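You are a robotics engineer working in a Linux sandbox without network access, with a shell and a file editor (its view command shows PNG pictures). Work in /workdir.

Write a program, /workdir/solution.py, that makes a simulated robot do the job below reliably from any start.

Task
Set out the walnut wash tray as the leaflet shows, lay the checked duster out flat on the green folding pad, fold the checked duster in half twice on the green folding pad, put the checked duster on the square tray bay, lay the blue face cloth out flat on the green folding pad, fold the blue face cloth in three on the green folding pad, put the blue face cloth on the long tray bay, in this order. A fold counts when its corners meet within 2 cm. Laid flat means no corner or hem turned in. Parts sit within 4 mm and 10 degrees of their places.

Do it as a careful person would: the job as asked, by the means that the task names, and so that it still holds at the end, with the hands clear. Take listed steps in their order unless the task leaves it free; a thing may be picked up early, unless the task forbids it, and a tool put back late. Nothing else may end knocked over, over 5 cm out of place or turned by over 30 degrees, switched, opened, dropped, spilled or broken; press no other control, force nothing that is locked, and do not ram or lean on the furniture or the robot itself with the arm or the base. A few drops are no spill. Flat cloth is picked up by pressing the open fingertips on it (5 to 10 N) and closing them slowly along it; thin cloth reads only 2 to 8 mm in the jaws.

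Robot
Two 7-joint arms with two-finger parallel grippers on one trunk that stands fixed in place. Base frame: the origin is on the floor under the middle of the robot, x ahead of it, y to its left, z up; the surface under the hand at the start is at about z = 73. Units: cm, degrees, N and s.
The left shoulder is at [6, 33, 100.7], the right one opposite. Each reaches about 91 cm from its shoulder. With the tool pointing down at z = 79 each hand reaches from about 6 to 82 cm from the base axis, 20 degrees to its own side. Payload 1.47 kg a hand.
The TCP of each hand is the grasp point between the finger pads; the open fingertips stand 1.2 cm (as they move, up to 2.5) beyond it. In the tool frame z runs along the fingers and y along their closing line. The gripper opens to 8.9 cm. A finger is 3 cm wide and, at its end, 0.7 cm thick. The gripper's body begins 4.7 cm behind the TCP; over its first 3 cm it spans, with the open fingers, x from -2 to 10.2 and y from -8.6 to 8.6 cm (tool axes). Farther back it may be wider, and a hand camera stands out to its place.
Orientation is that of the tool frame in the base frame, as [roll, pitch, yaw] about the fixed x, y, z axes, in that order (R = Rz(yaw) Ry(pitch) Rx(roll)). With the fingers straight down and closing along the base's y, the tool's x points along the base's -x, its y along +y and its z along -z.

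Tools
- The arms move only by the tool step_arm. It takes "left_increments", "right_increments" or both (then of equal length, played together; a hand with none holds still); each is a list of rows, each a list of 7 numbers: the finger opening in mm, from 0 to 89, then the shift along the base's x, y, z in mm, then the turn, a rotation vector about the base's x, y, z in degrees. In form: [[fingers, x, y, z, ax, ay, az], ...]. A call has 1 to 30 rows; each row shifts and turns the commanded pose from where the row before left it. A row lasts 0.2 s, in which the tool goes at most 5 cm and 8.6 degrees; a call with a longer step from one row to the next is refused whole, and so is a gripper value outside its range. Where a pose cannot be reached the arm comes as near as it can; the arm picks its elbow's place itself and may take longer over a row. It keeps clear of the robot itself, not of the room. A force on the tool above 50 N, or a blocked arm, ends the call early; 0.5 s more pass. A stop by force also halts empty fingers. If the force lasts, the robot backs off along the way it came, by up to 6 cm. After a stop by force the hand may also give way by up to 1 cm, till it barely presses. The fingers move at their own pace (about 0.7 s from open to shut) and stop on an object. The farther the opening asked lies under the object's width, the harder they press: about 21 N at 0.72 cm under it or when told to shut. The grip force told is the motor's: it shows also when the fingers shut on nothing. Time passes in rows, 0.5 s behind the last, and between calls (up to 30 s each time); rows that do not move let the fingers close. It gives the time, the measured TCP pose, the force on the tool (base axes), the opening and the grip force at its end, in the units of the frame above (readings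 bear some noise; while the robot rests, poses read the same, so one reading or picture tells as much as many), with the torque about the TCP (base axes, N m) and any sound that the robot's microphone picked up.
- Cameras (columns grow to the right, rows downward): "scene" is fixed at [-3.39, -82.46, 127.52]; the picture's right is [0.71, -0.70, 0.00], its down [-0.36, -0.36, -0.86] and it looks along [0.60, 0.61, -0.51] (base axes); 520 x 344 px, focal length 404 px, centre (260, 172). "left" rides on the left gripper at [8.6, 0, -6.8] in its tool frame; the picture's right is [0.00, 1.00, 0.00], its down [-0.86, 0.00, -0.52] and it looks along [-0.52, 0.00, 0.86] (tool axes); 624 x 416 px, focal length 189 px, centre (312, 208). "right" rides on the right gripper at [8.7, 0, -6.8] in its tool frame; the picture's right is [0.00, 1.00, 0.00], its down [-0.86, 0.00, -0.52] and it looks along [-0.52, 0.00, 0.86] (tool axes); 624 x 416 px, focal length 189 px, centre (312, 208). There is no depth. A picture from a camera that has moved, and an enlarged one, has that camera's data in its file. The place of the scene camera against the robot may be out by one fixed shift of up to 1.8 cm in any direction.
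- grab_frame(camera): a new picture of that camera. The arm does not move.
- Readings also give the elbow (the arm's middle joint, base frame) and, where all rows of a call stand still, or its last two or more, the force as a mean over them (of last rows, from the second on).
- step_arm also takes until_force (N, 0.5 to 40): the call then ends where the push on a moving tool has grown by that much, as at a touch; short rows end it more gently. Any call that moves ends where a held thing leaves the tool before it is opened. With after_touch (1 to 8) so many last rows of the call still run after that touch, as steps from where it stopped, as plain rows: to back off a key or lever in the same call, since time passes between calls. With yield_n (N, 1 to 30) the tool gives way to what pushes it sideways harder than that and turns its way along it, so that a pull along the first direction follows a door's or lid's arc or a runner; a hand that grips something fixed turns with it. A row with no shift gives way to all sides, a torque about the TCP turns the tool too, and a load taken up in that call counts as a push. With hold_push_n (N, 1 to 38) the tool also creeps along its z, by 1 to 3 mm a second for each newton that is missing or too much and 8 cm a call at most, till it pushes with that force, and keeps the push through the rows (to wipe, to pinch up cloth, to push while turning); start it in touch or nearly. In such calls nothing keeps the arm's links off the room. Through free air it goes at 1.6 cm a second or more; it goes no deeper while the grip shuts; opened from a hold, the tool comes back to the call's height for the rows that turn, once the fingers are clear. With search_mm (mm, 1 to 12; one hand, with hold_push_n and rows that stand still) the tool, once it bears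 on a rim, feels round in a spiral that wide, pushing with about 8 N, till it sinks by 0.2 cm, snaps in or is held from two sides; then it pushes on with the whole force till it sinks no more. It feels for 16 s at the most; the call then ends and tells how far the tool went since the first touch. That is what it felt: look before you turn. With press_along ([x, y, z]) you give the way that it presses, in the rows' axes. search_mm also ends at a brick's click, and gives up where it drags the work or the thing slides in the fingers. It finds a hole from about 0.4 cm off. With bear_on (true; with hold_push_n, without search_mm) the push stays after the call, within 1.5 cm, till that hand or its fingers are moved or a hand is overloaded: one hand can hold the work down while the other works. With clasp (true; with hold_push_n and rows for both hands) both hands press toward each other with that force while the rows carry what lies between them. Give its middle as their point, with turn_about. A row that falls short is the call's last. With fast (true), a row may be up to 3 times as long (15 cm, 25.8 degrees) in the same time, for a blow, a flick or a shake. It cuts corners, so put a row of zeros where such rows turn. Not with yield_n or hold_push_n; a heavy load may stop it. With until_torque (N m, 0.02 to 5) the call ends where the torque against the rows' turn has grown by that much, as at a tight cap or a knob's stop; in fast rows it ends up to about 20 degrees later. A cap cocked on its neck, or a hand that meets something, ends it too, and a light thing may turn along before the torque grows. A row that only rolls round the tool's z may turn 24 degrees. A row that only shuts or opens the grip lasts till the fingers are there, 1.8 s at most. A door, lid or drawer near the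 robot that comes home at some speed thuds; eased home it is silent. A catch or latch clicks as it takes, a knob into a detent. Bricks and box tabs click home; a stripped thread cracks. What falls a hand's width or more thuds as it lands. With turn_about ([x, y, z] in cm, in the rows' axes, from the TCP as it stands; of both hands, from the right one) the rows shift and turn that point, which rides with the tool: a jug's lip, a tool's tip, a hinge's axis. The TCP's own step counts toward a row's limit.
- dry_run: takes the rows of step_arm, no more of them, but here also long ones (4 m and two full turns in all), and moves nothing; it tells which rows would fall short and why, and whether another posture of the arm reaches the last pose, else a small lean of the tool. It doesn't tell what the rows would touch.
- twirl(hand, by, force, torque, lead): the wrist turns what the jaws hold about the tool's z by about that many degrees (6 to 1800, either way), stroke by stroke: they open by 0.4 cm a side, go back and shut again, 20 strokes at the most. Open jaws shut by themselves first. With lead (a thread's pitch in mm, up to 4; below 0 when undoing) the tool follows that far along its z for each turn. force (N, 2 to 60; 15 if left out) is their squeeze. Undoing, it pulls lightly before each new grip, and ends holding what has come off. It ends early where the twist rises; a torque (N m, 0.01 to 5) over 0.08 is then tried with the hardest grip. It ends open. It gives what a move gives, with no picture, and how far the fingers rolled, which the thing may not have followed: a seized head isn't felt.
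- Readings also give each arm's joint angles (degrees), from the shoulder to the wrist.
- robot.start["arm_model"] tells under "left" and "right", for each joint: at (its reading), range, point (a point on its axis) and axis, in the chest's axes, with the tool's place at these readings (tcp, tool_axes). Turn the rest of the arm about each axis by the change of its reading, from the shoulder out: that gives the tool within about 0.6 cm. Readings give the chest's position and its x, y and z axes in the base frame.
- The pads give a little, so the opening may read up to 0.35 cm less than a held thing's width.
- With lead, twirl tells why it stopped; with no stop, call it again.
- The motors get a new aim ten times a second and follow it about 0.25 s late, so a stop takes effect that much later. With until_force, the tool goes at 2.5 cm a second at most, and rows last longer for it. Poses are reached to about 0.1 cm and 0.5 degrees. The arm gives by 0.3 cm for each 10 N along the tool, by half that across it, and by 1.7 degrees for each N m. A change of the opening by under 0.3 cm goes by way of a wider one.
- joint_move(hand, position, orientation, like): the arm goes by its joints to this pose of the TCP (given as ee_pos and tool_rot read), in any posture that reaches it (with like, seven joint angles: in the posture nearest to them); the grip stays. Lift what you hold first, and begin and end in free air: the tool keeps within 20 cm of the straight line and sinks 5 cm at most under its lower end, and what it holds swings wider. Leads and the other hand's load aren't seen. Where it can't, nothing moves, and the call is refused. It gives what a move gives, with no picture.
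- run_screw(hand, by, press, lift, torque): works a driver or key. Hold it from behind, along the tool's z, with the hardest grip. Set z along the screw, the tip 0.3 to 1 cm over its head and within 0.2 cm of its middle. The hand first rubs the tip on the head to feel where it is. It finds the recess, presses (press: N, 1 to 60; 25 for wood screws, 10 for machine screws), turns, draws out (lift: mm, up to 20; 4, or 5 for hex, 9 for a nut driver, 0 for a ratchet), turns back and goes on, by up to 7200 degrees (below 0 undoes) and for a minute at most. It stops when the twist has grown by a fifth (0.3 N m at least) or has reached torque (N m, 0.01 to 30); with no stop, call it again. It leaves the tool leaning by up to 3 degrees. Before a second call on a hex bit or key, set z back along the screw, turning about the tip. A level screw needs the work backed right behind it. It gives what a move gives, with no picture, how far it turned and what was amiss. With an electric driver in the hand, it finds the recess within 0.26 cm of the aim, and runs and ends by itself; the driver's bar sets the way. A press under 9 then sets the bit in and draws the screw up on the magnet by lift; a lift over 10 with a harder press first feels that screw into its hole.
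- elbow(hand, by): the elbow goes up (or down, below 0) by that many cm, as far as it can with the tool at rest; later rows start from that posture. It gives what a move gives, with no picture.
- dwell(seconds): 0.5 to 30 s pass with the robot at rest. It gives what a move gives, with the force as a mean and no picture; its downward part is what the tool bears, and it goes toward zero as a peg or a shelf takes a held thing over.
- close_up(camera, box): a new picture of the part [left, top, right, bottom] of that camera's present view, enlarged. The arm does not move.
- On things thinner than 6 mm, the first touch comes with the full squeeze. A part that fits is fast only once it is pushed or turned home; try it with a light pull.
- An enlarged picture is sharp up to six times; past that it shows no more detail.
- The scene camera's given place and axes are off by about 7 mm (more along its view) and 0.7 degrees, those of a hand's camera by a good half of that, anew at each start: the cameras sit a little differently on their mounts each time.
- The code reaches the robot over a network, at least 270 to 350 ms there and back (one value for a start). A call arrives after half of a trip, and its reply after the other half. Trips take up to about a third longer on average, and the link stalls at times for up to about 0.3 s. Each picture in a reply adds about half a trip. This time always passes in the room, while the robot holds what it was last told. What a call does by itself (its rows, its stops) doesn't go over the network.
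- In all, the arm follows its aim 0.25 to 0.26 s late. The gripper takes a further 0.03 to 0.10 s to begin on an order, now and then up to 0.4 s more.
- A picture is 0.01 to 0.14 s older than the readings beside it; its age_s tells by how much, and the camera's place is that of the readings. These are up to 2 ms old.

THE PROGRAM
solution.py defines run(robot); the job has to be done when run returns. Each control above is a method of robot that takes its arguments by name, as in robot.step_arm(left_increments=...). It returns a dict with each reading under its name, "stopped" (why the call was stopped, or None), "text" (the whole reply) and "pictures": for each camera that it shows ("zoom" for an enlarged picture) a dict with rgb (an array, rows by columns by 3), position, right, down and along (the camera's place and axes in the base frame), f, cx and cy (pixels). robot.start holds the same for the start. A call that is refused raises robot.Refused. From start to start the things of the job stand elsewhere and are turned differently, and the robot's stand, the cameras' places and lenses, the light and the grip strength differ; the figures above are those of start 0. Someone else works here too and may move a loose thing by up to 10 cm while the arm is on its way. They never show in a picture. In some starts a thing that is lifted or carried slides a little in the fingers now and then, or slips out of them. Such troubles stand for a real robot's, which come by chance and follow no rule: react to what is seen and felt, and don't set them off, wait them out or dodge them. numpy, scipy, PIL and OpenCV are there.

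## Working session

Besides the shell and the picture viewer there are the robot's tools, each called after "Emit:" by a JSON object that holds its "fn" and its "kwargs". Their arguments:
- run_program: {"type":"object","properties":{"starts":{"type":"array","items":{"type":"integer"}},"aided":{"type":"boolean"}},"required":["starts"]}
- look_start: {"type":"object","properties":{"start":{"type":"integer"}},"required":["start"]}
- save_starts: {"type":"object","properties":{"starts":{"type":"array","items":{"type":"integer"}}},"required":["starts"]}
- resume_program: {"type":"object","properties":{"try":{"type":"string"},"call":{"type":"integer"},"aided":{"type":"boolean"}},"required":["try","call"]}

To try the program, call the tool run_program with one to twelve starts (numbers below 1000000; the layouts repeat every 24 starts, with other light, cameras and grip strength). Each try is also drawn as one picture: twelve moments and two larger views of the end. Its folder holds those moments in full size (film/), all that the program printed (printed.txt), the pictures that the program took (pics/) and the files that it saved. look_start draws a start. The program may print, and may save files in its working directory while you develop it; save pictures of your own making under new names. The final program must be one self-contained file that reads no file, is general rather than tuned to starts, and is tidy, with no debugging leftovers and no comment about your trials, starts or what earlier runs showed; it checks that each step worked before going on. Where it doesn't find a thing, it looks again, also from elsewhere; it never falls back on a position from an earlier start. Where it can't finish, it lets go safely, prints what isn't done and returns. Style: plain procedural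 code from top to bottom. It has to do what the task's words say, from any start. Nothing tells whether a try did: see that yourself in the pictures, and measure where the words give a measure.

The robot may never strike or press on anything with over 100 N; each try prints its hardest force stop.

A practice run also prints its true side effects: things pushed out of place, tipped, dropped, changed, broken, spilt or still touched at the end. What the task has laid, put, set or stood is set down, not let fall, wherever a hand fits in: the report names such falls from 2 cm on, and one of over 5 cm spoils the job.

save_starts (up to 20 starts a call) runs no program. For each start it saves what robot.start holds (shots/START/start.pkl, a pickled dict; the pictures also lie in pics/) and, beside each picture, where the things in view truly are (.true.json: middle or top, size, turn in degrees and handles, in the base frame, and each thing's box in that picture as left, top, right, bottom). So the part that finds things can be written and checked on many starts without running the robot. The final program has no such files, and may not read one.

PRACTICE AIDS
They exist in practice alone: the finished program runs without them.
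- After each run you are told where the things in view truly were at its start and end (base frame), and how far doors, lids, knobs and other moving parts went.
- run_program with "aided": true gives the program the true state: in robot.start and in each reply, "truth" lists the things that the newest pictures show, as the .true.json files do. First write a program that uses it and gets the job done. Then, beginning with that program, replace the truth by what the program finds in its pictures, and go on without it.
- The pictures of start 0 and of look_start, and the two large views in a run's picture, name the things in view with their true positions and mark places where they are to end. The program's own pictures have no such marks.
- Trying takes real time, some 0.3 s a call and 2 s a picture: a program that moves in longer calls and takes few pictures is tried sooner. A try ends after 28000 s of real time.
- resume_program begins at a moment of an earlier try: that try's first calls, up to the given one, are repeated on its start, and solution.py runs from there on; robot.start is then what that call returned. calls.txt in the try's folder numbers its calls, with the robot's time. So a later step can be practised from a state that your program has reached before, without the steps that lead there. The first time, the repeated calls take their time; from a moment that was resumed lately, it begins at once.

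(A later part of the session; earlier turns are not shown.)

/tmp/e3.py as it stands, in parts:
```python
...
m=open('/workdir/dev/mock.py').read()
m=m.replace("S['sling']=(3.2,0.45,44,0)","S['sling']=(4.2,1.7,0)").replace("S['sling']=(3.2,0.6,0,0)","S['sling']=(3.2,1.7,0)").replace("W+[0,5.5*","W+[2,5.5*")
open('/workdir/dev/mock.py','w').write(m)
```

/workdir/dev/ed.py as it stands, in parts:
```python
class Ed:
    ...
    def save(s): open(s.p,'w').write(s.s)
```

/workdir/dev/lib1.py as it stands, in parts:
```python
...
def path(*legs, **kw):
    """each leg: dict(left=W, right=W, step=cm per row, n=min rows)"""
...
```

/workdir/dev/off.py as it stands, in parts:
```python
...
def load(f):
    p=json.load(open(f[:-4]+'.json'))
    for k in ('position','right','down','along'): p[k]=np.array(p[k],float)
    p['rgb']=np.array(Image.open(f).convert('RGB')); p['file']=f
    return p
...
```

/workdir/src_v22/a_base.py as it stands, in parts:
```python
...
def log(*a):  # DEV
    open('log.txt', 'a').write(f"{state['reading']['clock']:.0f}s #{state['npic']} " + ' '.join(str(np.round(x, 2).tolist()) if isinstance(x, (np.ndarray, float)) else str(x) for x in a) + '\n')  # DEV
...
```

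```bash
cd /workdir; grep "LOOK\|HEAP\|RELAY\|SMOOTH\|TROUBLE\|apex\|tip \|took\]\|FOLD\|PUT\|taut\|MISS" runs/026_start255/log.txt | cut -c1-250 | sed -n 1,90p
```

```text
689s #63 LOOK area 150 sides [5.7, 12.4, 17.6, 16.8] gaps [0.0, 0.0, 2.0, 2.7] mid [-14.6, 25.9] K [(-8, 30, 151, 6.5), (-9, 34, 98, 2.4), (-13, 34, 120, 3.5), (-14, 30, 114, 5.7), (-21, 32, 74, 2.5), (-21, 20, 76, 2.0), (-11, 19, 102, 2.4)]
693s #64 LOOK area 166 sides [13.4, 15.1, 15.6, 8.5] gaps [0.2, 2.0, 1.0, 0.2] mid [-15.1, 25.9] K [(-8, 30, 146, 6.4), (-9, 34, 100, 2.8), (-13, 34, 111, 1.7), (-20, 32, 144, 4.5), (-23, 30, 92, 1.7), (-24, 24, 77, 2.9), (-22, 20, 64, 3.6), (-11, 19
693s #64 HEAP
723s #67 tip [46.61, 3.23, 95.26] len 27.11
727s #67 [took] rt=975 L[41.75, 8.51, 121.41] w0.38 R[46.6, 2.76, 96.04] w0.13
744s #70 tip [40.54, 14.37, 91.57] len 31.13
749s #70 [took] rt=1051 L[40.63, 14.99, 92.63] w0.14 R[42.04, 8.45, 122.11] w0.13
760s #71 apex [(-11, -15, 124, 5.7, 30), (8, -1, 94, 0.9, 25), (-14, 15, 47, 3.4, 2), (-15, 11, 148, 4.0, 5), (-14, -18, 51, 5.5, 33)]
782s #71 [taut] rt=1175 L[42.11, 20.67, 109.85] w0.14 R[41.87, -3.77, 109.87] w0.24
800s #72 LOOK area 647 sides [26.8, 26.3, 22.8, 25.4] gaps [0.3, 0.1, 1.2, 0.1] mid [2.9, -1.1] K [(18, 13, 63, 3.7), (6, 12, 146, 5.0), (-9, 12, 95, 0.7), (-11, -13, 88, 0.6), (16, -15, 78, 1.1)]
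800s #72 VRELAY
811s #72 MISS ['right']
830s #72 [taut] rt=1317 L[42.03, 20.68, 105.75] w0.24 R[41.98, -3.83, 105.84] w0.4
847s #73 LOOK area 733 sides [28.2, 25.8, 27.0, 28.8] gaps [0.5, 0.7, 3.0, 0.6] mid [4.1, -2.0] K [(17, 13, 81, 0.9), (-11, 10, 93, 0.7), (-8, -17, 93, 0.5), (18, -6, 137, 2.9)]
847s #73 SMOOTH d
864s #74 LOOK area 742 sides [26.1, 27.2, 28.8, 28.3] gaps [0.6, 3.4, 0.8, 0.2] mid [-1.4, -0.3] K [(-15, 14, 92, 0.6), (-16, -14, 91, 0.5), (13, 14, 81, 0.8)]
864s #74 SMOOTH d
881s #75 LOOK area 719 sides [25.3, 27.0, 28.7, 27.7] gaps [0.6, 3.1, 0.8, 0.2] mid [0.3, 0.6] K [(16, 14, 82, 0.7), (-12, 15, 90, 0.6), (-14, -12, 89, 0.5)]
881s #75 RELAY
898s #75 [taut] rt=1463 L[42.04, 20.39, 105.61] w0.21 R[41.98, -3.81, 105.73] w0.2
915s #76 LOOK area 726 sides [27.7, 27.7, 27.3, 25.1] gaps [0.6, 0.2, 0.7, 0.1] mid [-1.6, 1.9] K [(10, 17, 87, 0.6), (-16, 13, 83, 1.2), (-15, -13, 81, 1.2), (13, -10, 87, 1.1)]
915s #76 SMOOTH d
931s #77 LOOK area 745 sides [27.7, 26.6, 27.2, 27.5] gaps [0.4, 0.3, 0.2, 0.2] mid [0.4, 1.1] K [(15, 15, 83, 0.9), (-13, 15, 89, 0.9), (-14, -13, 89, 0.5), (14, -12, 87, 1.7)]
931s #77 SMOOTH d
947s #78 LOOK area 764 sides [27.7, 27.7, 27.4, 27.6] gaps [0.1, 0.0, 0.3, 0.0] mid [-1.6, 0.5] K [(12, 15, 84, 0.7), (-16, 14, 85, 0.9), (-15, -14, 90, 0.7), (12, -13, 86, 1.7)]
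947s #78 FOLD checked duster
1000s #79 LOOK area 204 sides [14.2, 14.1, 14.3, 14.8] gaps [0.2, 0.3, 0.3, 0.8] mid [-3.5, 2.5] K [(4, 9, 112, 3.2), (2, 10, 123, 3.9), (-11, 9, 92, 0.7), (-11, -5, 89, 0.6), (4, -4, 88, 0.8)]
1000s #79 FOLDED -0.45
1038s #84 LOOK area 194 sides [14.1, 13.3, 14.0, 14.4] gaps [0.8, 0.1, 0.2, 0.1] mid [-6.3, -29.3] K [(1, -22, 88, 0.5), (-13, -22, 109, 2.7), (-13, -37, 89, 0.7), (1, -36, 92, 0.5)]
1038s #84 PUT -0.33 -2.15 0.0
1046s #86 LOOK area 135 sides [12.3, 16.1, 8.4, 15.0] gaps [3.7, 0.6, 1.2, 1.6] mid [8.6, 36.4] K [(13, 44, 131, 4.2), (13, 44, 126, 4.1), (3, 39, 82, 2.5), (2, 35, 127, 4.2), (4, 29, 95, 0.5), (11, 29, 137, 6.7), (16, 42, 104, 1.8)]
1046s #86 HEAP
1081s #89 tip [44.4, 5.24, 99.62] len 22.03
1089s #89 [took] rt=2096 L[41.95, 8.26, 121.31] w0.34 R[44.33, 4.78, 100.45] w0.23
1104s #92 tip [41.58, 7.72, 96.9] len 25.19
1109s #92 [took] rt=2181 L[41.52, 8.21, 97.88] w0.17 R[42.02, 8.33, 122.06] w0.23
1124s #95 tip [40.88, 2.02, 96.55] len 26.33
1133s #95 [took] rt=2260 L[42.05, 8.4, 122.03] w0.17 R[40.83, 1.54, 97.43] w0.23
1148s #98 tip [47.22, 8.08, 92.93] len 29.51
1153s #98 [took] rt=2323 L[47.13, 8.57, 93.68] w0.17 R[42.06, 8.5, 121.99] w0.23
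1165s #99 apex [(5, -2, 92, 0.6, 24), (-13, 15, 67, 1.5, 2), (-15, 9, 152, 6.3, 6), (-14, -15, 77, 2.2, 29)]
1185s #99 [taut] rt=2431 L[41.97, 20.28, 107.8] w0.17 R[41.87, -3.57, 107.81] w0.27
1201s #100 LOOK area 521 sides [21.1, 23.0, 25.9, 22.1] gaps [1.2, 2.3, 0.1, 0.0] mid [3.0, -1.2] K [(15, 12, 80, 1.0), (-7, 8, 126, 2.7), (-5, -12, 133, 2.7), (15, -14, 77, 1.3)]
1201s #100 VRELAY
1219s #100 [taut] rt=2520 L[42.08, 20.02, 103.85] w0.27 R[41.95, -3.29, 103.83] w0.22
1235s #101 LOOK area 551 sides [25.5, 23.9, 25.8, 19.6] gaps [0.1, 0.2, 2.4, 0.5] mid [-3.5, 0.6] K [(5, 14, 96, 0.8), (-14, 13, 93, 0.5), (-15, -13, 87, 1.0), (6, -11, 118, 2.5)]
1235s #101 SMOOTH d
1253s #102 LOOK area 621 sides [25.4, 23.8, 26.0, 24.9] gaps [0.5, 0.5, 1.0, 0.2] mid [1.6, -1.2] K [(12, 13, 93, 0.6), (-12, 9, 93, 0.6), (-8, -15, 94, 0.8), (14, -13, 105, 1.9)]
1253s #102 SMOOTH d
1269s #103 LOOK area 625 sides [24.1, 25.9, 24.9, 25.3] gaps [0.0, 1.1, 0.2, 0.2] mid [-1.9, -1.0] K [(11, 11, 92, 0.6), (-14, 12, 87, 0.9), (-15, -13, 82, 1.2), (8, -14, 109, 2.0)]
1269s #103 SMOOTH d
1287s #104 LOOK area 629 sides [25.7, 24.2, 25.9, 24.7] gaps [0.3, 0.5, 0.9, 0.1] mid [2.0, -0.5] K [(14, 13, 92, 0.5), (-11, 12, 89, 0.7), (-9, -14, 93, 1.0), (14, -13, 104, 1.3)]
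1287s #104 RELAY
1303s #104 [taut] rt=2711 L[42.04, 19.62, 103.64] w0.25 R[41.97, -2.81, 103.86] w0.25
1319s #105 LOOK area 599 sides [24.7, 23.8, 26.0, 23.7] gaps [0.3, 0.1, 1.5, 0.3] mid [-2.7, 0.5] K [(9, 14, 89, 0.5), (-15, 13, 85, 1.0), (-14, -13, 62, 3.0), (8, -12, 111, 1.6)]
1319s #105 SMOOTH d
1335s #106 LOOK area 630 sides [25.5, 24.8, 26.0, 24.4] gaps [0.3, 0.2, 1.4, 0.3] mid [1.9, -0.0] K [(14, 13, 95, 0.7), (-10, 13, 90, 0.8), (-10, -13, 81, 1.1), (13, -13, 121, 2.4)]
1335s #106 SMOOTH d
1350s #107 LOOK area 636 sides [24.9, 25.8, 24.6, 25.7] gaps [0.1, 1.4, 0.3, 0.2] mid [-1.6, -0.0] K [(11, 13, 95, 0.7), (-14, 13, 90, 0.7), (-14, -13, 80, 1.1), (9, -13, 120, 2.3)]
1350s #107 SMOOTH d
1367s #108 LOOK area 636 sides [25.6, 24.9, 25.9, 24.6] gaps [0.2, 0.1, 1.4, 0.2] mid [1.4, 0.0] K [(14, 13, 92, 0.6), (-11, 13, 89, 0.9), (-11, -13, 83, 0.8), (12, -13, 127, 2.9), (14, -11, 131, 3.3)]
1367s #108 VRELAY
1383s #108 [taut] rt=2889 L[41.96, 19.92, 103.63] w0.28 R[41.95, -3.15, 103.72] w0.16
1400s #109 LOOK area 630 sides [24.5, 25.6, 24.8, 25.9] gaps [1.5, 0.1, 0.7, 0.3] mid [2.8, 0.8] K [(15, 13, 97, 0.9), (-8, 15, 90, 0.5), (-10, -9, 131, 2.7), (-8, -12, 132, 3.2), (14, -13, 90, 0.7)]
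1400s #109 SMOOTH d
1417s #110 LOOK area 633 sides [24.8, 25.7, 24.4, 25.9] gaps [1.3, 0.2, 0.6, 0.1] mid [-1.8, -0.1] K [(10, 13, 97, 0.7), (-14, 13, 89, 0.5), (-15, -11, 139, 3.4), (-13, -13, 123, 2.6), (10, -13, 93, 0.7)]
1417s #110 SMOOTH d
1435s #111 LOOK area 638 sides [24.6, 25.9, 24.9, 25.7] gaps [1.3, 0.1, 0.4, 0.1] mid [1.6, -0.0] K [(14, 13, 92, 0.6), (-11, 13, 90, 0.5), (-11, -11, 133, 3.2), (-9, -13, 126, 2.8), (14, -13, 92, 0.6)]
1435s #111 SMOOTH d
1450s #112 LOOK area 637 sides [26.0, 24.7, 25.7, 24.8] gaps [0.1, 1.4, 0.1, 0.4] mid [-1.6, 0.0] K [(11, 13, 92, 0.5), (-14, 13, 91, 0.6), (-14, -11, 140, 3.5), (-12, -13, 123, 2.7), (11, -13, 92, 0.8)]
1450s #112 RELAY
1468s #112 [taut] rt=3073 L[41.96, 19.8, 103.81] w0.21 R[42.1, -3.0, 103.81] w0.25
1484s #113 LOOK area 616 sides [25.9, 23.2, 25.7, 24.8] gaps [0.2, 1.6, 0.3, 0.1] mid [2.4, -0.5] K [(15, 13, 87, 0.5), (-10, 12, 89, 0.6), (-9, -12, 134, 2.8), (-7, -14, 130, 3.0), (15, -13, 82, 1.1)]
1484s #113 SMOOTH d
1501s #114 LOOK area 635 sides [24.5, 25.7, 24.9, 26.0] gaps [1.4, 0.2, 0.1, 0.2] mid [-1.9, -0.4] K [(11, 12, 89, 0.4), (-14, 13, 91, 0.6), (-14, -11, 137, 3.3), (-13, -13, 126, 2.7), (10, -14, 89, 1.0)]
1501s #114 SMOOTH d
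1517s #115 LOOK area 637 sides [25.9, 24.6, 25.8, 24.8] gaps [0.2, 1.5, 0.1, 0.0] mid [1.8, -0.0] K [(14, 13, 88, 0.4), (-10, 13, 93, 0.7), (-10, -11, 132, 2.9), (-8, -13, 132, 3.3), (14, -13, 86, 1.2)]
1517s #115 SMOOTH d
1532s #116 LOOK area 638 sides [24.7, 25.7, 24.8, 26.0] gaps [1.5, 0.2, 0.1, 0.2] mid [-1.7, -0.3] K [(11, 12, 88, 0.5), (-14, 13, 92, 0.7), (-14, -11, 140, 3.1), (-12, -13, 126, 2.7), (10, -14, 87, 1.0)]
1532s #116 VRELAY
1549s #116 [taut] rt=3241 L[41.96, 19.96, 103.76] w0.2 R[42.05, -3.01, 103.92] w0.25
1566s #117 LOOK area 605 sides [25.8, 24.1, 25.8, 23.0] gaps [0.4, 0.4, 1.6, 0.3] mid [-2.8, 0.1] K [(9, 13, 95, 0.8), (-15, 12, 92, 0.8), (-15, -13, 92, 0.6), (7, -13, 127, 2.9), (9, -11, 139, 3.5)]
1566s #117 SMOOTH d
1582s #118 LOOK area 630 sides [25.6, 24.3, 26.0, 24.8] gaps [0.3, 0.5, 1.2, 0.3] mid [2.0, 0.1] K [(14, 13, 95, 0.7), (-11, 13, 88, 0.7), (-9, -13, 94, 0.9), (13, -13, 117, 2.8)]
1582s #118 SMOOTH d
1598s #119 LOOK area 632 sides [24.5, 25.9, 24.7, 25.7] gaps [0.3, 1.2, 0.3, 0.1] mid [-1.8, -0.3] K [(11, 12, 94, 0.6), (-14, 13, 86, 0.8), (-14, -13, 90, 0.6), (9, -14, 116, 2.8)]
1598s #119 SMOOTH d
1615s #120 LOOK area 632 sides [24.5, 25.9, 24.8, 25.5] gaps [0.4, 1.4, 0.3, 0.1] mid [1.5, 0.3] K [(14, 13, 95, 0.8), (-11, 14, 88, 0.7), (-11, -12, 93, 0.8), (12, -13, 128, 3.0), (14, -11, 126, 3.1)]
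1615s #120 RELAY
1631s #120 [taut] rt=3417 L[41.95, 19.73, 103.9] w0.24 R[42.14, -3.03, 103.89] w0.22
```

```bash
cd /workdir; cat > dev/corner.py <<'E'
import sys,glob,os,json,re
import numpy as np, cv2
from PIL import Image
def pics(r,s): return sorted(glob.glob(f'/workdir/runs/{int(r):03d}_start{s}/pics/*.png'),key=lambda f:(int(os.path.basename(f).split('_')[0]),f))
r,s=sys.argv[1:3]; F=pics(r,s); tiles=[]
P=[float(x) for x in re.findall(r'mount \[(.*?)\]',open(f'/workdir/runs/{int(r):03d}_start{s}/log.txt').read())[-1].split(',')[7:9]]
for a in sys.argv[3:]:
    i,x,y=a.split(','); f=F[int(i)-1]; j=json.load(open(f[:-4]+'.json')); j={k:np.array(v,float) for k,v in j.items() if k in('position','right','down','along','f','cx','cy')}
    d=np.array([P[0]+float(x),P[1]+float(y),73.5])-j['position']; u=j['cx']+j['f']*(d@j['right'])/(d@j['along']); v=j['cy']+j['f']*(d@j['down'])/(d@j['along'])
    im=Image.open(f).crop((int(u-45),int(v-45),int(u+45),int(v+45))).resize((360,360),Image.LANCZOS); tiles.append(np.array(im)[...,:3])
while len(tiles)%5: tiles.append(0*tiles[0])
Image.fromarray(np.vstack([np.hstack(tiles[k:k+5]) for k in range(0,len(tiles),5)])).save('/workdir/dev/m.png')
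E
python3 dev/corner.py 026 255 100,15,-14 101,6,-11 102,14,-13 104,14,-13 106,13,-13 108,13,-12 109,-9,-11 111,-10,-12 115,-9,-12 120,13,-12; grep "LOOK\|HEAP\|RELAY\|SMOOTH\|TROUBLE\|apex\|FOLD\|PUT\|taut\|MISS" runs/026_start242/log.txt | cut -c1-200 | sed -n 42,75p
```

```text
1470s #135 LOOK area 765 sides [28.0, 28.0, 27.8, 27.3] gaps [0.4, 2.5, 0.3, 0.3] mid [-2.3, 1.4] K [(12, 15, 95, 0.5), (-16, 15, 94, 1.0), (-16, -12, 96, 1.0), (8, -13, 132, 2.7), (12, -9, 129, 2.3)]
1470s #135 SMOOTH d
1485s #136 LOOK area 755 sides [27.3, 27.5, 27.7, 27.8] gaps [0.7, 0.2, 2.3, 0.3] mid [-2.2, 1.2] K [(12, 15, 92, 0.6), (-16, 14, 99, 1.2), (-16, -13, 92, 1.0), (7, -13, 134, 3.2), (12, -9, 129, 2.4)]
1485s #136 RELAY
1495s #136 MISS ['left']
1515s #136 [taut] rt=3611 L[37.48, 20.47, 105.97] w0.18 R[37.38, -3.76, 105.77] w0.28
1533s #137 LOOK area 717 sides [26.8, 27.6, 28.2, 25.5] gaps [1.7, 0.3, 2.7, 0.4] mid [-1.0, 0.9] K [(11, 16, 92, 0.9), (-14, 11, 133, 5.5), (-14, -13, 99, 1.4), (9, -13, 133, 2.7), (13, -9, 131, 2.5)
1533s #137 SMOOTH d
1549s #138 LOOK area 723 sides [26.7, 27.8, 28.0, 26.1] gaps [1.9, 0.3, 2.5, 0.3] mid [-0.8, 0.7] K [(12, 15, 92, 0.7), (-14, 11, 131, 5.0), (-14, -13, 97, 1.0), (9, -13, 135, 3.0), (13, -9, 128, 2.4)
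1549s #138 VRELAY
1561s #138 MISS ['left', 'right']
1585s #138 [taut] rt=3767 L[37.4, 18.94, 105.8] w0.24 R[37.41, -2.25, 105.84] w0.24
1601s #139 LOOK area 661 sides [26.0, 25.0, 23.7, 28.3] gaps [1.1, 0.4, 0.5, 0.3] mid [-0.4, -1.6] K [(12, 11, 76, 2.5), (-13, 12, 84, 1.0), (-13, -14, 131, 3.9), (-11, -16, 128, 3.0), (13, -14, 86, 1
1601s #139 SMOOTH d
1617s #140 LOOK area 675 sides [28.3, 25.8, 26.5, 23.7] gaps [0.3, 1.2, 0.2, 0.9] mid [2.5, 0.4] K [(14, 13, 98, 2.2), (-10, 14, 86, 0.6), (-11, -11, 128, 3.5), (15, -13, 92, 0.9)]
1617s #140 RELAY
1628s #140 MISS ['left']
1646s #140 [taut] rt=3926 L[37.49, 19.53, 105.94] w0.37 R[37.57, -2.98, 105.9] w0.24
1663s #141 LOOK area 647 sides [26.3, 26.6, 22.9, 27.0] gaps [2.6, 0.5, 0.9, 0.9] mid [5.8, 1.9] K [(13, 15, 157, 9.2), (-3, 17, 91, 0.8), (-8, -7, 125, 3.2), (-5, -10, 141, 3.9), (17, -13, 73, 2.4), 
1663s #141 VRELAY
1680s #141 [taut] rt=4023 L[37.5, 19.5, 105.68] w0.23 R[37.41, -2.99, 105.83] w0.25
1696s #142 LOOK area 715 sides [26.6, 27.8, 26.8, 26.2] gaps [0.7, 1.0, 2.2, 0.1] mid [4.8, -1.9] K [(19, 13, 73, 1.6), (-6, 11, 141, 4.6), (-8, 10, 120, 3.1), (-8, -16, 93, 0.7), (15, -15, 127, 2.4),
1696s #142 SMOOTH d
1714s #143 LOOK area 726 sides [26.7, 28.0, 26.2, 26.9] gaps [0.1, 2.3, 0.4, 0.1] mid [1.4, -1.0] K [(16, 12, 89, 0.7), (-12, 13, 91, 1.4), (-14, -14, 89, 0.8), (10, -16, 133, 3.2)]
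1714s #143 RELAY
1726s #143 MISS ['left']
1745s #143 [taut] rt=4176 L[37.36, 20.84, 105.76] w0.23 R[37.38, -4.2, 105.83] w0.19
1766s #144 LOOK area 714 sides [28.3, 28.2, 27.1, 23.9] gaps [0.1, 0.9, 0.4, 2.2] mid [-0.4, 0.6] K [(11, 12, 133, 3.2), (-14, 14, 81, 1.1), (-13, -14, 87, 1.5), (14, -11, 92, 0.8)]
1766s #144 SMOOTH d
1781s #145 LOOK area 728 sides [27.3, 28.5, 27.8, 25.0] gaps [0.5, 0.9, 0.4, 2.3] mid [0.2, 0.4] K [(13, 11, 136, 3.6), (-13, 14, 86, 1.2), (-13, -14, 88, 1.2), (15, -13, 95, 1.0)]
1781s #145 VRELAY
1797s #145 [taut] rt=4288 L[37.36, 21.13, 105.72] w0.28 R[37.45, -4.39, 105.67] w0.22
1813s #146 LOOK area 716 sides [28.6, 27.3, 24.2, 28.0] gaps [0.5, 1.4, 0.2, 2.3] mid [5.3, 1.2] K [(18, 13, 106, 1.2), (-2, 17, 127, 2.6), (-6, 13, 147, 3.7), (-10, -10, 92, 0.8), (17, -14, 96, 1.5)]
1813s #146 SMOOTH d
```

View /workdir/dev/m.png

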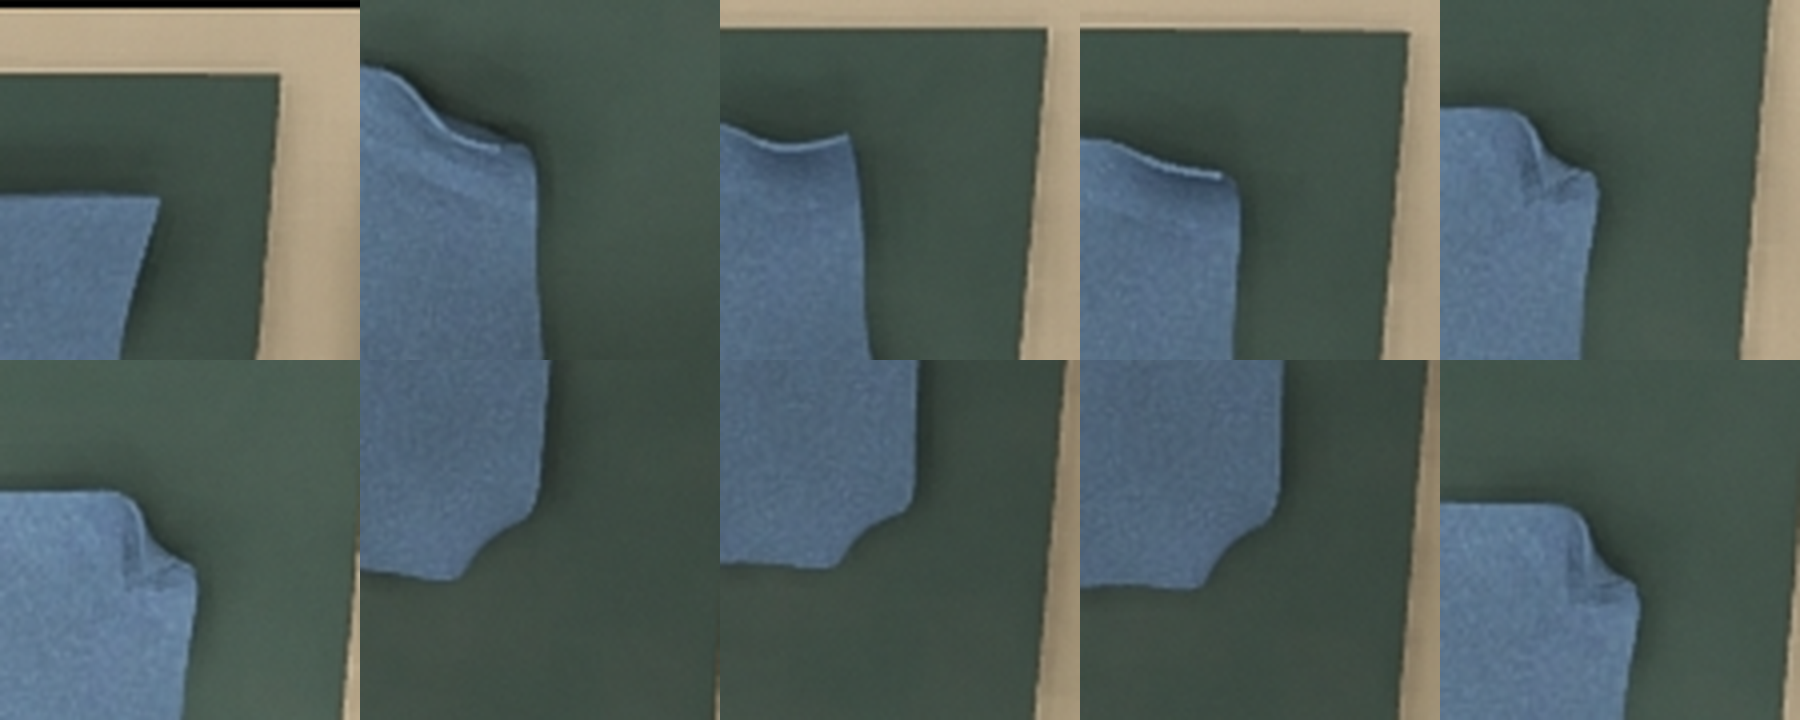

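```bash
cd /workdir; cat > dev/ears.py <<'E'
import glob,re,ast
for f in sorted(glob.glob('/workdir/runs/0[12][0-9]_start*/log.txt')):
    seq=[]
    for l in open(f):
        m=re.match(r'(\d+)s #(\d+) LOOK area (\d+) sides (\[.*?\]) gaps (\[.*?\])',l)
        if m:
            a=int(m[3]); s=ast.literal_eval(m[4]); g=ast.literal_eval(m[5])
            big=max(s)>26.9 and a>660
            cov=a/(767 if big else 635)
            seq.append(('L',int(m[2]),cov,max(g),max(s)-min(s)))
        else:
            m=re.match(r'(\d+)s #(\d+) (HEAP|VRELAY|RELAY|SMOOTH|FOLD )',l)
            if m: seq.append((m[3][0].lower(),))
    s=''
    n=0
    for e in seq:
        if e[0]=='L':
            if e[2]>0.955 and e[3]>0.95: s+=f' [{e[1]}:{e[3]:.1f}]'; n+=1
            elif e[2]>0.955: s+=' ok'
            else: s+=' .'
        else: s+=' '+e[0]
    if n>=2: print(f.split('/')[-2],s[:520])
E
python3 dev/ears.py
```

```text
015_start0  . h . r [25:1.8] r [26:2.1] r . r . s [30:1.0] s [32:1.0] r . s ok s ok . .
016_start11  . h . r [24:1.5] r [26:1.0] r ok . .
016_start4  . h . h [31:1.1] r . r [35:1.3] . . .
016_start6  . . h [23:2.2] r ok r [27:1.7] r ok . . .
017_start4  . h . r [24:1.9] r [26:1.4] [28:1.3] . . . .
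018_start2  . . h . s . . h [32:1.4] r . s . h [42:1.7]
018_start9  . h . s . s . r . r . s [26:1.2] s [27:1.4] [28:1.5] . . . .
019_start12  . . h . s ok f . . . . h . r . v [45:1.1] s [46:1.1] s ok . .
019_start13  . . h ok v ok s ok s ok r [26:1.1] v ok f . . . . h . h . v . s [57:1.3]
019_start15  . . h [22:1.6] r . s ok s ok v ok s ok s ok f . . . . h . r . v [54:1.4] . .
019_start4  . h . s [24:1.5] s [25:1.2] v [26:1.1] s . r . h . f . . . h . v . s ok s ok r . s ok . .
019_start9  . h [21:1.6] r . s [23:1.8] s ok v . s ok ok s ok f . . . . . h . r . v . s ok s . r . s ok . .
020_start12  . . h . v ok s [24:1.0] s [25:1.0] s [26:1.1] r [27:1.3] s [28:1.3] f . . . h . v . r . s ok f . .
020_start13  . . h . v . r . s ok f . . . h . v . s [43:1.2] s [44:1.3] s [45:1.3] r . s [47:1.3] f . .
020_start15  . . h [25:1.7] v . s [27:1.1] s ok s [29:1.0] r . s ok f . . . h . v . s ok s ok s ok f
020_start6  . . h . [23:1.4] v . s [25:2.1] s [26:1.4] s [27:1.3] r . s [29:1.5] s [30:1.2] f . . . h . v ok s ok f . .
021_start0  . h [21:1.6] v ok s [23:1.0] s ok . . . h . v ok s ok .
021_start10  . . h ok v [23:3.2] s [24:3.6] s [25:3.4] s [26:3.6] r ok . . . h . v . r . v ok .
021_start12  . . h [23:1.8] v ok s ok . . . . h . s . v [44:1.0] s ok s ok . . . .
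021_start6  . . h . h [30:1.3] v [31:1.6] . . . . h . v . s . s [48:1.1] s [49:1.0] r . s ok . . .
021_start7  . . h . v ok s ok s ok s [26:1.0] r [27:1.3] s ok . . . h . s . v ok .
022_start0  . h . s . v . s ok s ok . v . s [28:1.2] s [29:1.4] s [30:1.2] r . s . v ok s ok s ok . .
022_start10  . h . v . s ok . . h . s [39:1.4] s [40:1.0] s ok . .
022_start22  . h . . h . v . s . s . r . v [37:1.3] [38:1.4] v [39:1.5] r [40:1.4] s [41:1.5] s [42:1.6] s . v . h [52:1.3] . . .
025_start15  . h . v [22:1.4] s [23:1.2] s ok . . . .
026_start242  . . h [85:2.1] [86:2.2] h . h . s [103:1.2] s ok f . . h . h [132:1.1] v [133:2.2] s [134:2.5] s [135:2.5] s [136:2.3] r . s . v . s . r [141:2.6] v . s . r . s . v . s [147:2.3] s [148:2.2] s [149:1.9] r . s [151:2.2] s [152:2.2] s [153:1.9] v [154:2.1] s [155:1.6] s [156:1.7] s [157:1.5] r [158:1.7] s [159:1.5]
026_start243  . . h [72:1.5] v [73:3.5] s [74:3.4] s [75:3.1] s [76:3.4] r . s ok s ok f . . . h . v . s . s ok r . s ok s ok s ok f . . . h . v . s ok s ok f . . . h . s . v . s . r . s . v . s . r [157:1.1] s ok s ok f . .
026_start247  . . h . v ok s [74:1.2] s [75:2.2] s [76:2.3] r ok h . v . h . r . s [97:1.4] s ok f . . . h . h . h . h . h . s ok f . .
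026_start250  . . h . s [82:1.0] s ok f . . . h . h . v . s ok f . . h . v [123:1.2] s ok f . .
026_start255  . . h [72:1.2] v [73:3.0] s [74:3.4] s . r . s ok s ok f . . . h . v . s [102:1.0] s [103:1.1] s ok r . s [106:1.4] s [107:1.4] s [108:1.4] v [109:1.5] s [110:1.3] s [111:1.3] s [112:1.4] r [113:1.6] s [114:1.4] s [115:1.5] s [116:1.5] v . s [118:1.2] s [119:1.2] s [120:1.4] r [121:1.6] s [122:1.2] s [123:1.2] s [124:1.4] v [125:1.5] s [126:1.4] s [127:1.4] s [128:1.3] r [129:1.5] s [130:1.3] s [131:1.4] s [132:1.4] v [133:1.4] s [134:1.1] f . .
026_start262  . . h . v . s ok f . . h . h [96:1.5] v . h . r . h ok v . s ok f . . . h . h . s [141:1.4] s ok s ok f . .
```

```bash
cd /workdir; python3 dev/corner.py 026 242 132,12,-12 133,12,-12 134,12,-12 135,10,-11 137,11,-11 138,11,-11 140,-11,-11 143,11,-14 144,11,12 145,13,11; grep "LOOK\|HEAP\|RELAY\|SMOOTH\|TROUBLE\|apex\|FOLD\|PUT\|taut\|MISS" runs/026_start242/log.txt | cut -c1-200 | sed -n 33,42p; cat src/x_head.py src/x_exp11.py
```

```text
1365s #131 apex [(-3, -16, 157, 7.1, 31), (11, -3, 98, 1.2, 26), (-13, -14, 135, 4.2, 29)]
1386s #131 [taut] rt=3310 L[37.26, 20.66, 109.78] w0.14 R[37.43, -3.89, 109.81] w0.29
1402s #132 LOOK area 621 sides [26.6, 26.5, 18.9, 27.8] gaps [1.1, 0.3, 0.0, 0.1] mid [5.0, -0.1] K [(19, 12, 71, 3.9), (-6, 14, 84, 2.1), (-4, 9, 158, 10.2), (-9, -12, 91, 0.5), (17, -15, 74, 1.4), (
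1402s #132 VRELAY
1422s #132 [taut] rt=3406 L[37.43, 19.99, 105.75] w0.22 R[37.33, -3.33, 105.76] w0.21
1439s #133 LOOK area 752 sides [27.8, 27.3, 27.4, 27.7] gaps [1.2, 0.4, 2.2, 0.2] mid [3.2, -1.6] K [(17, 13, 94, 0.8), (-9, 12, 120, 2.8), (-10, -16, 93, 1.0), (14, -15, 133, 2.8)]
1439s #133 SMOOTH d
1455s #134 LOOK area 751 sides [27.8, 28.1, 27.3, 26.9] gaps [0.4, 2.5, 0.5, 0.4] mid [-2.8, 1.6] K [(11, 15, 95, 0.8), (-17, 15, 93, 0.9), (-17, -12, 95, 1.0), (7, -13, 133, 3.0), (11, -9, 132, 2.8)]
1455s #134 SMOOTH d
1470s #135 LOOK area 765 sides [28.0, 28.0, 27.8, 27.3] gaps [0.4, 2.5, 0.3, 0.3] mid [-2.3, 1.4] K [(12, 15, 95, 0.5), (-16, 15, 94, 1.0), (-16, -12, 96, 1.0), (8, -13, 132, 2.7), (12, -9, 129, 2.3)]
LAY={0: [44.28, 13.46, 100.36, 39.15, -24.67, 106.24], 1: [42.33, 18.68, 101.1, 35.23, -60.4, 101.43], 2: [43.9, 34.62, 105.88, 40.7, -53.02, 106.68], 3: [36.87, 13.17, 107.6, 33.26, -62.38, 98.76], 4: [43.78, 15.01, 105.75, 40.8, -21.86, 107.69], 5: [47.48, 15.26, 97.05, 35.02, -60.63, 101.34], 6: [43.8, 14.95, 99.72, 45.74, -28.57, 103.9], 7: [41.11, 21.31, 105.96, 46.68, -64.76, 99.88], 8: [47.51, 27.54, 101.84, 46.99, -64.39, 105.39], 9: [49.18, 11.56, 97.78, 33.22, -62.4, 101.9], 10: [39.55, 24.02, 104.21, 54.38, -8.93, 99.73], 11: [39.86, 23.5, 103.84, 44.79, -11.66, 104.46], 12: [56.92, 31.8, 99.68, 61.31, -19.17, 97.56], 13: [49.37, 20.31, 97.17, 35.26, -60.37, 105.53], 14: [41.62, 20.23, 104.04, 44.39, -67.52, 103.49], 15: [44.69, 38.35, 101.82, 50.25, -59.56, 100.51], 16: [49.24, 33.67, 97.41, 45.59, -8.03, 102.76], 17: [42.21, 19.03, 101.82, 47.09, -28.04, 102.4], 18: [48.66, 21.99, 97.19, 47.34, -63.94, 100.98], 19: [47.95, 32.76, 102.8, 38.91, -55.88, 104.99], 20: [45.0, 10.72, 98.35, 43.37, -28.65, 102.9], 21: [42.51, 18.3, 106.47, 35.38, -60.23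, 101.67], 22: [38.8, 25.25, 105.68, 59.81, -21.16, 97.55], 23: [47.71, 23.99, 97.42, 49.21, -22.22, 98.74]}
def layout():
    v=np.array(state['robot'].start['left_ee_pos']+state['robot'].start['right_ee_pos']); return min(LAY,key=lambda k:np.linalg.norm(v-LAY[k]))
def peek(hands=('left',)):
    for h in hands: close_up(h, place(h)+2*axes(h)[:,2], 4.5)


def view(half=15):
    """test only: the scene camera's view of the low hands"""
    pic=state['robot'].start['pictures']['scene']; pic={k:np.array(v,float) for k,v in pic.items() if k in('position','right','down','along','f','cx','cy')}
    low=[place(h) for h in HANDS if state['grip'][h]<5] or [place('right')]
    p=np.mean(low,0); p[2]=(p[2]+73)/2; c=project(pic,p); r=half*pic['f']/((p-pic['position'])@pic['along']); sz=np.array([1.5*r,r]); c=np.clip(c,sz,[520,344]-sz)
    keep(state['robot'].close_up(camera='scene',box=[int(v) for v in np.r_[c-sz,c+sz]]))


def scene(p,half):
    pic=state['robot'].start['pictures']['scene']; pic={k:np.array(v,float) for k,v in pic.items() if k in('position','right','down','along','f','cx','cy')}
    c=project(pic,p); r=half*pic['f']/((p-pic['position'])@pic['along']); sz=np.array([1.5*r,r]); c=np.clip(c,sz,[520,344]-sz)
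    keep(state['robot'].close_up(camera='scene',box=[int(v) for v in np.r_[c-sz,c+sz]]))
def attempt(f,*a):
    try: f(*a)
    except Exception as e:
        import traceback; log('TROUBLE', e, traceback.format_exc()[-300:].replace('\n','|')); put_down_anyhow()
LAY={0: [44.28, 13.46, 100.36, 39.15, -24.67, 106.24], 1: [42.33, 18.68, 101.1, 35.23, -60.4, 101.43], 2: [43.9, 34.62, 105.88, 40.7, -53.02, 106.68], 3: [36.87, 13.17, 107.6, 33.26, -62.38, 98.76], 4: [43.78, 15.01, 105.75, 40.8, -21.86, 107.69], 5: [47.48, 15.26, 97.05, 35.02, -60.63, 101.34], 6: [43.8, 14.95, 99.72, 45.74, -28.57, 103.9], 7: [41.11, 21.31, 105.96, 46.68, -64.76, 99.88], 8: [47.51, 27.54, 101.84, 46.99, -64.39, 105.39], 9: [49.18, 11.56, 97.78, 33.22, -62.4, 101.9], 10: [39.55, 24.02, 104.21, 54.38, -8.93, 99.73], 11: [39.86, 23.5, 103.84, 44.79, -11.66, 104.46], 12: [56.92, 31.8, 99.68, 61.31, -19.17, 97.56], 13: [49.37, 20.31, 97.17, 35.26, -60.37, 105.53], 14: [41.62, 20.23, 104.04, 44.39, -67.52, 103.49], 15: [44.69, 38.35, 101.82, 50.25, -59.56, 100.51], 16: [49.24, 33.67, 97.41, 45.59, -8.03, 102.76], 17: [42.21, 19.03, 101.82, 47.09, -28.04, 102.4], 18: [48.66, 21.99, 97.19, 47.34, -63.94, 100.98], 19: [47.95, 32.76, 102.8, 38.91, -55.88, 104.99], 20: [45.0, 10.72, 98.35, 43.37, -28.65, 102.9], 21: [42.51, 18.3, 106.47, 35.38, -60.23, 101.67], 22: [38.8, 25.25, 105.68, 59.81, -21.16, 97.55], 23: [47.71, 23.99, 97.42, 49.21, -22.22, 98.74]}
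def layout():
    v=np.array(state['robot'].start['left_ee_pos']+state['robot'].start['right_ee_pos']); return min(LAY,key=lambda k:np.linalg.norm(v-LAY[k]))
def peek(hands=('left',)):
    for h in hands: close_up(h, place(h)+2*axes(h)[:,2], 4.5)


def view(half=15):
    """test only: the scene camera's view of the low hands"""
    pic=state['robot'].start['pictures']['scene']; pic={k:np.array(v,float) for k,v in pic.items() if k in('position','right','down','along','f','cx','cy')}
    low=[place(h) for h in HANDS if state['grip'][h]<5] or [place('right')]
    p=np.mean(low,0); p[2]=(p[2]+73)/2; c=project(pic,p); r=half*pic['f']/((p-pic['position'])@pic['along']); sz=np.array([1.5*r,r]); c=np.clip(c,sz,[520,344]-sz)
    keep(state['robot'].close_up(camera='scene',box=[int(v) for v in np.r_[c-sz,c+sz]]))


def scene(p,half):
    pic=state['robot'].start['pictures']['scene']; pic={k:np.array(v,float) for k,v in pic.items() if k in('position','right','down','along','f','cx','cy')}
    c=project(pic,p); r=half*pic['f']/((p-pic['position'])@pic['along']); sz=np.array([1.5*r,r]); c=np.clip(c,sz,[520,344]-sz)
    keep(state['robot'].close_up(camera='scene',box=[int(v) for v in np.r_[c-sz,c+sz]]))
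def attempt(f,*a):
    try: f(*a)
    except Exception as e:
        import traceback; log('TROUBLE', e, traceback.format_exc()[-300:].replace('\n','|')); put_down_anyhow()

def measure_stack(pose,out):
    approach(lambda height: scooping(pose(height),45,out,0),45)
    for depth in (0,0.12,0.24,0.36):
        move(scooping(pose(0.8),45,out,depth))
        move({**shifted(0),'rows':7},hold_push_n=8); r=state['reading']; o=[]
        for h in HANDS:
            F,T=r[h+'_wrist_force'],r[h+'_wrist_torque']; x=(-0.023*F[0]-T[1])/max(F[2],1)*100
            o.append((r[h+'_ee_pos'][2],F[2],'out%.1f'%(x*out[h][0]),r[h+'_width']))
        log('STACK',depth,o)
    move(shifted(3*UP))
def blue(k):
    cloth=FACE_CLOTH; state['limit']=state['reading']['clock']+170
    line=lay_flat(cloth,find_cloth(cloth,(14,30))); log('FOLD')
    fold_in_three(cloth,line)
    for j in range(3):
        line=find_cloth(cloth)
        state['sling']=(4.2,(0.1,0.2)[(k+j)%2],9,(0.9,0.7)[k//2%2],(1,2,0)[j]); log('SLING',state['sling'])
        sling_into_long_bay(cloth,line)
    look_at(cloth,bay_middle(LONG_BAY),74.2,16); scene(at(bay_middle(LONG_BAY)-10*AHEAD,74.5),6)
def run(robot):
    begin(robot)
    k=STARTS.index(layout())
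    try:
        get_ready(); find_tray(); tell('ready')
        log('BLUE'); attempt(blue,k)
    except Exception as e:
        import traceback; log(traceback.format_exc()[-500:])
    tell('end'); pickle.dump(state['replies'],open('log.pkl','wb'))
STARTS=[8,12,4,5,10,6,2,11,7,15,22,9]
```

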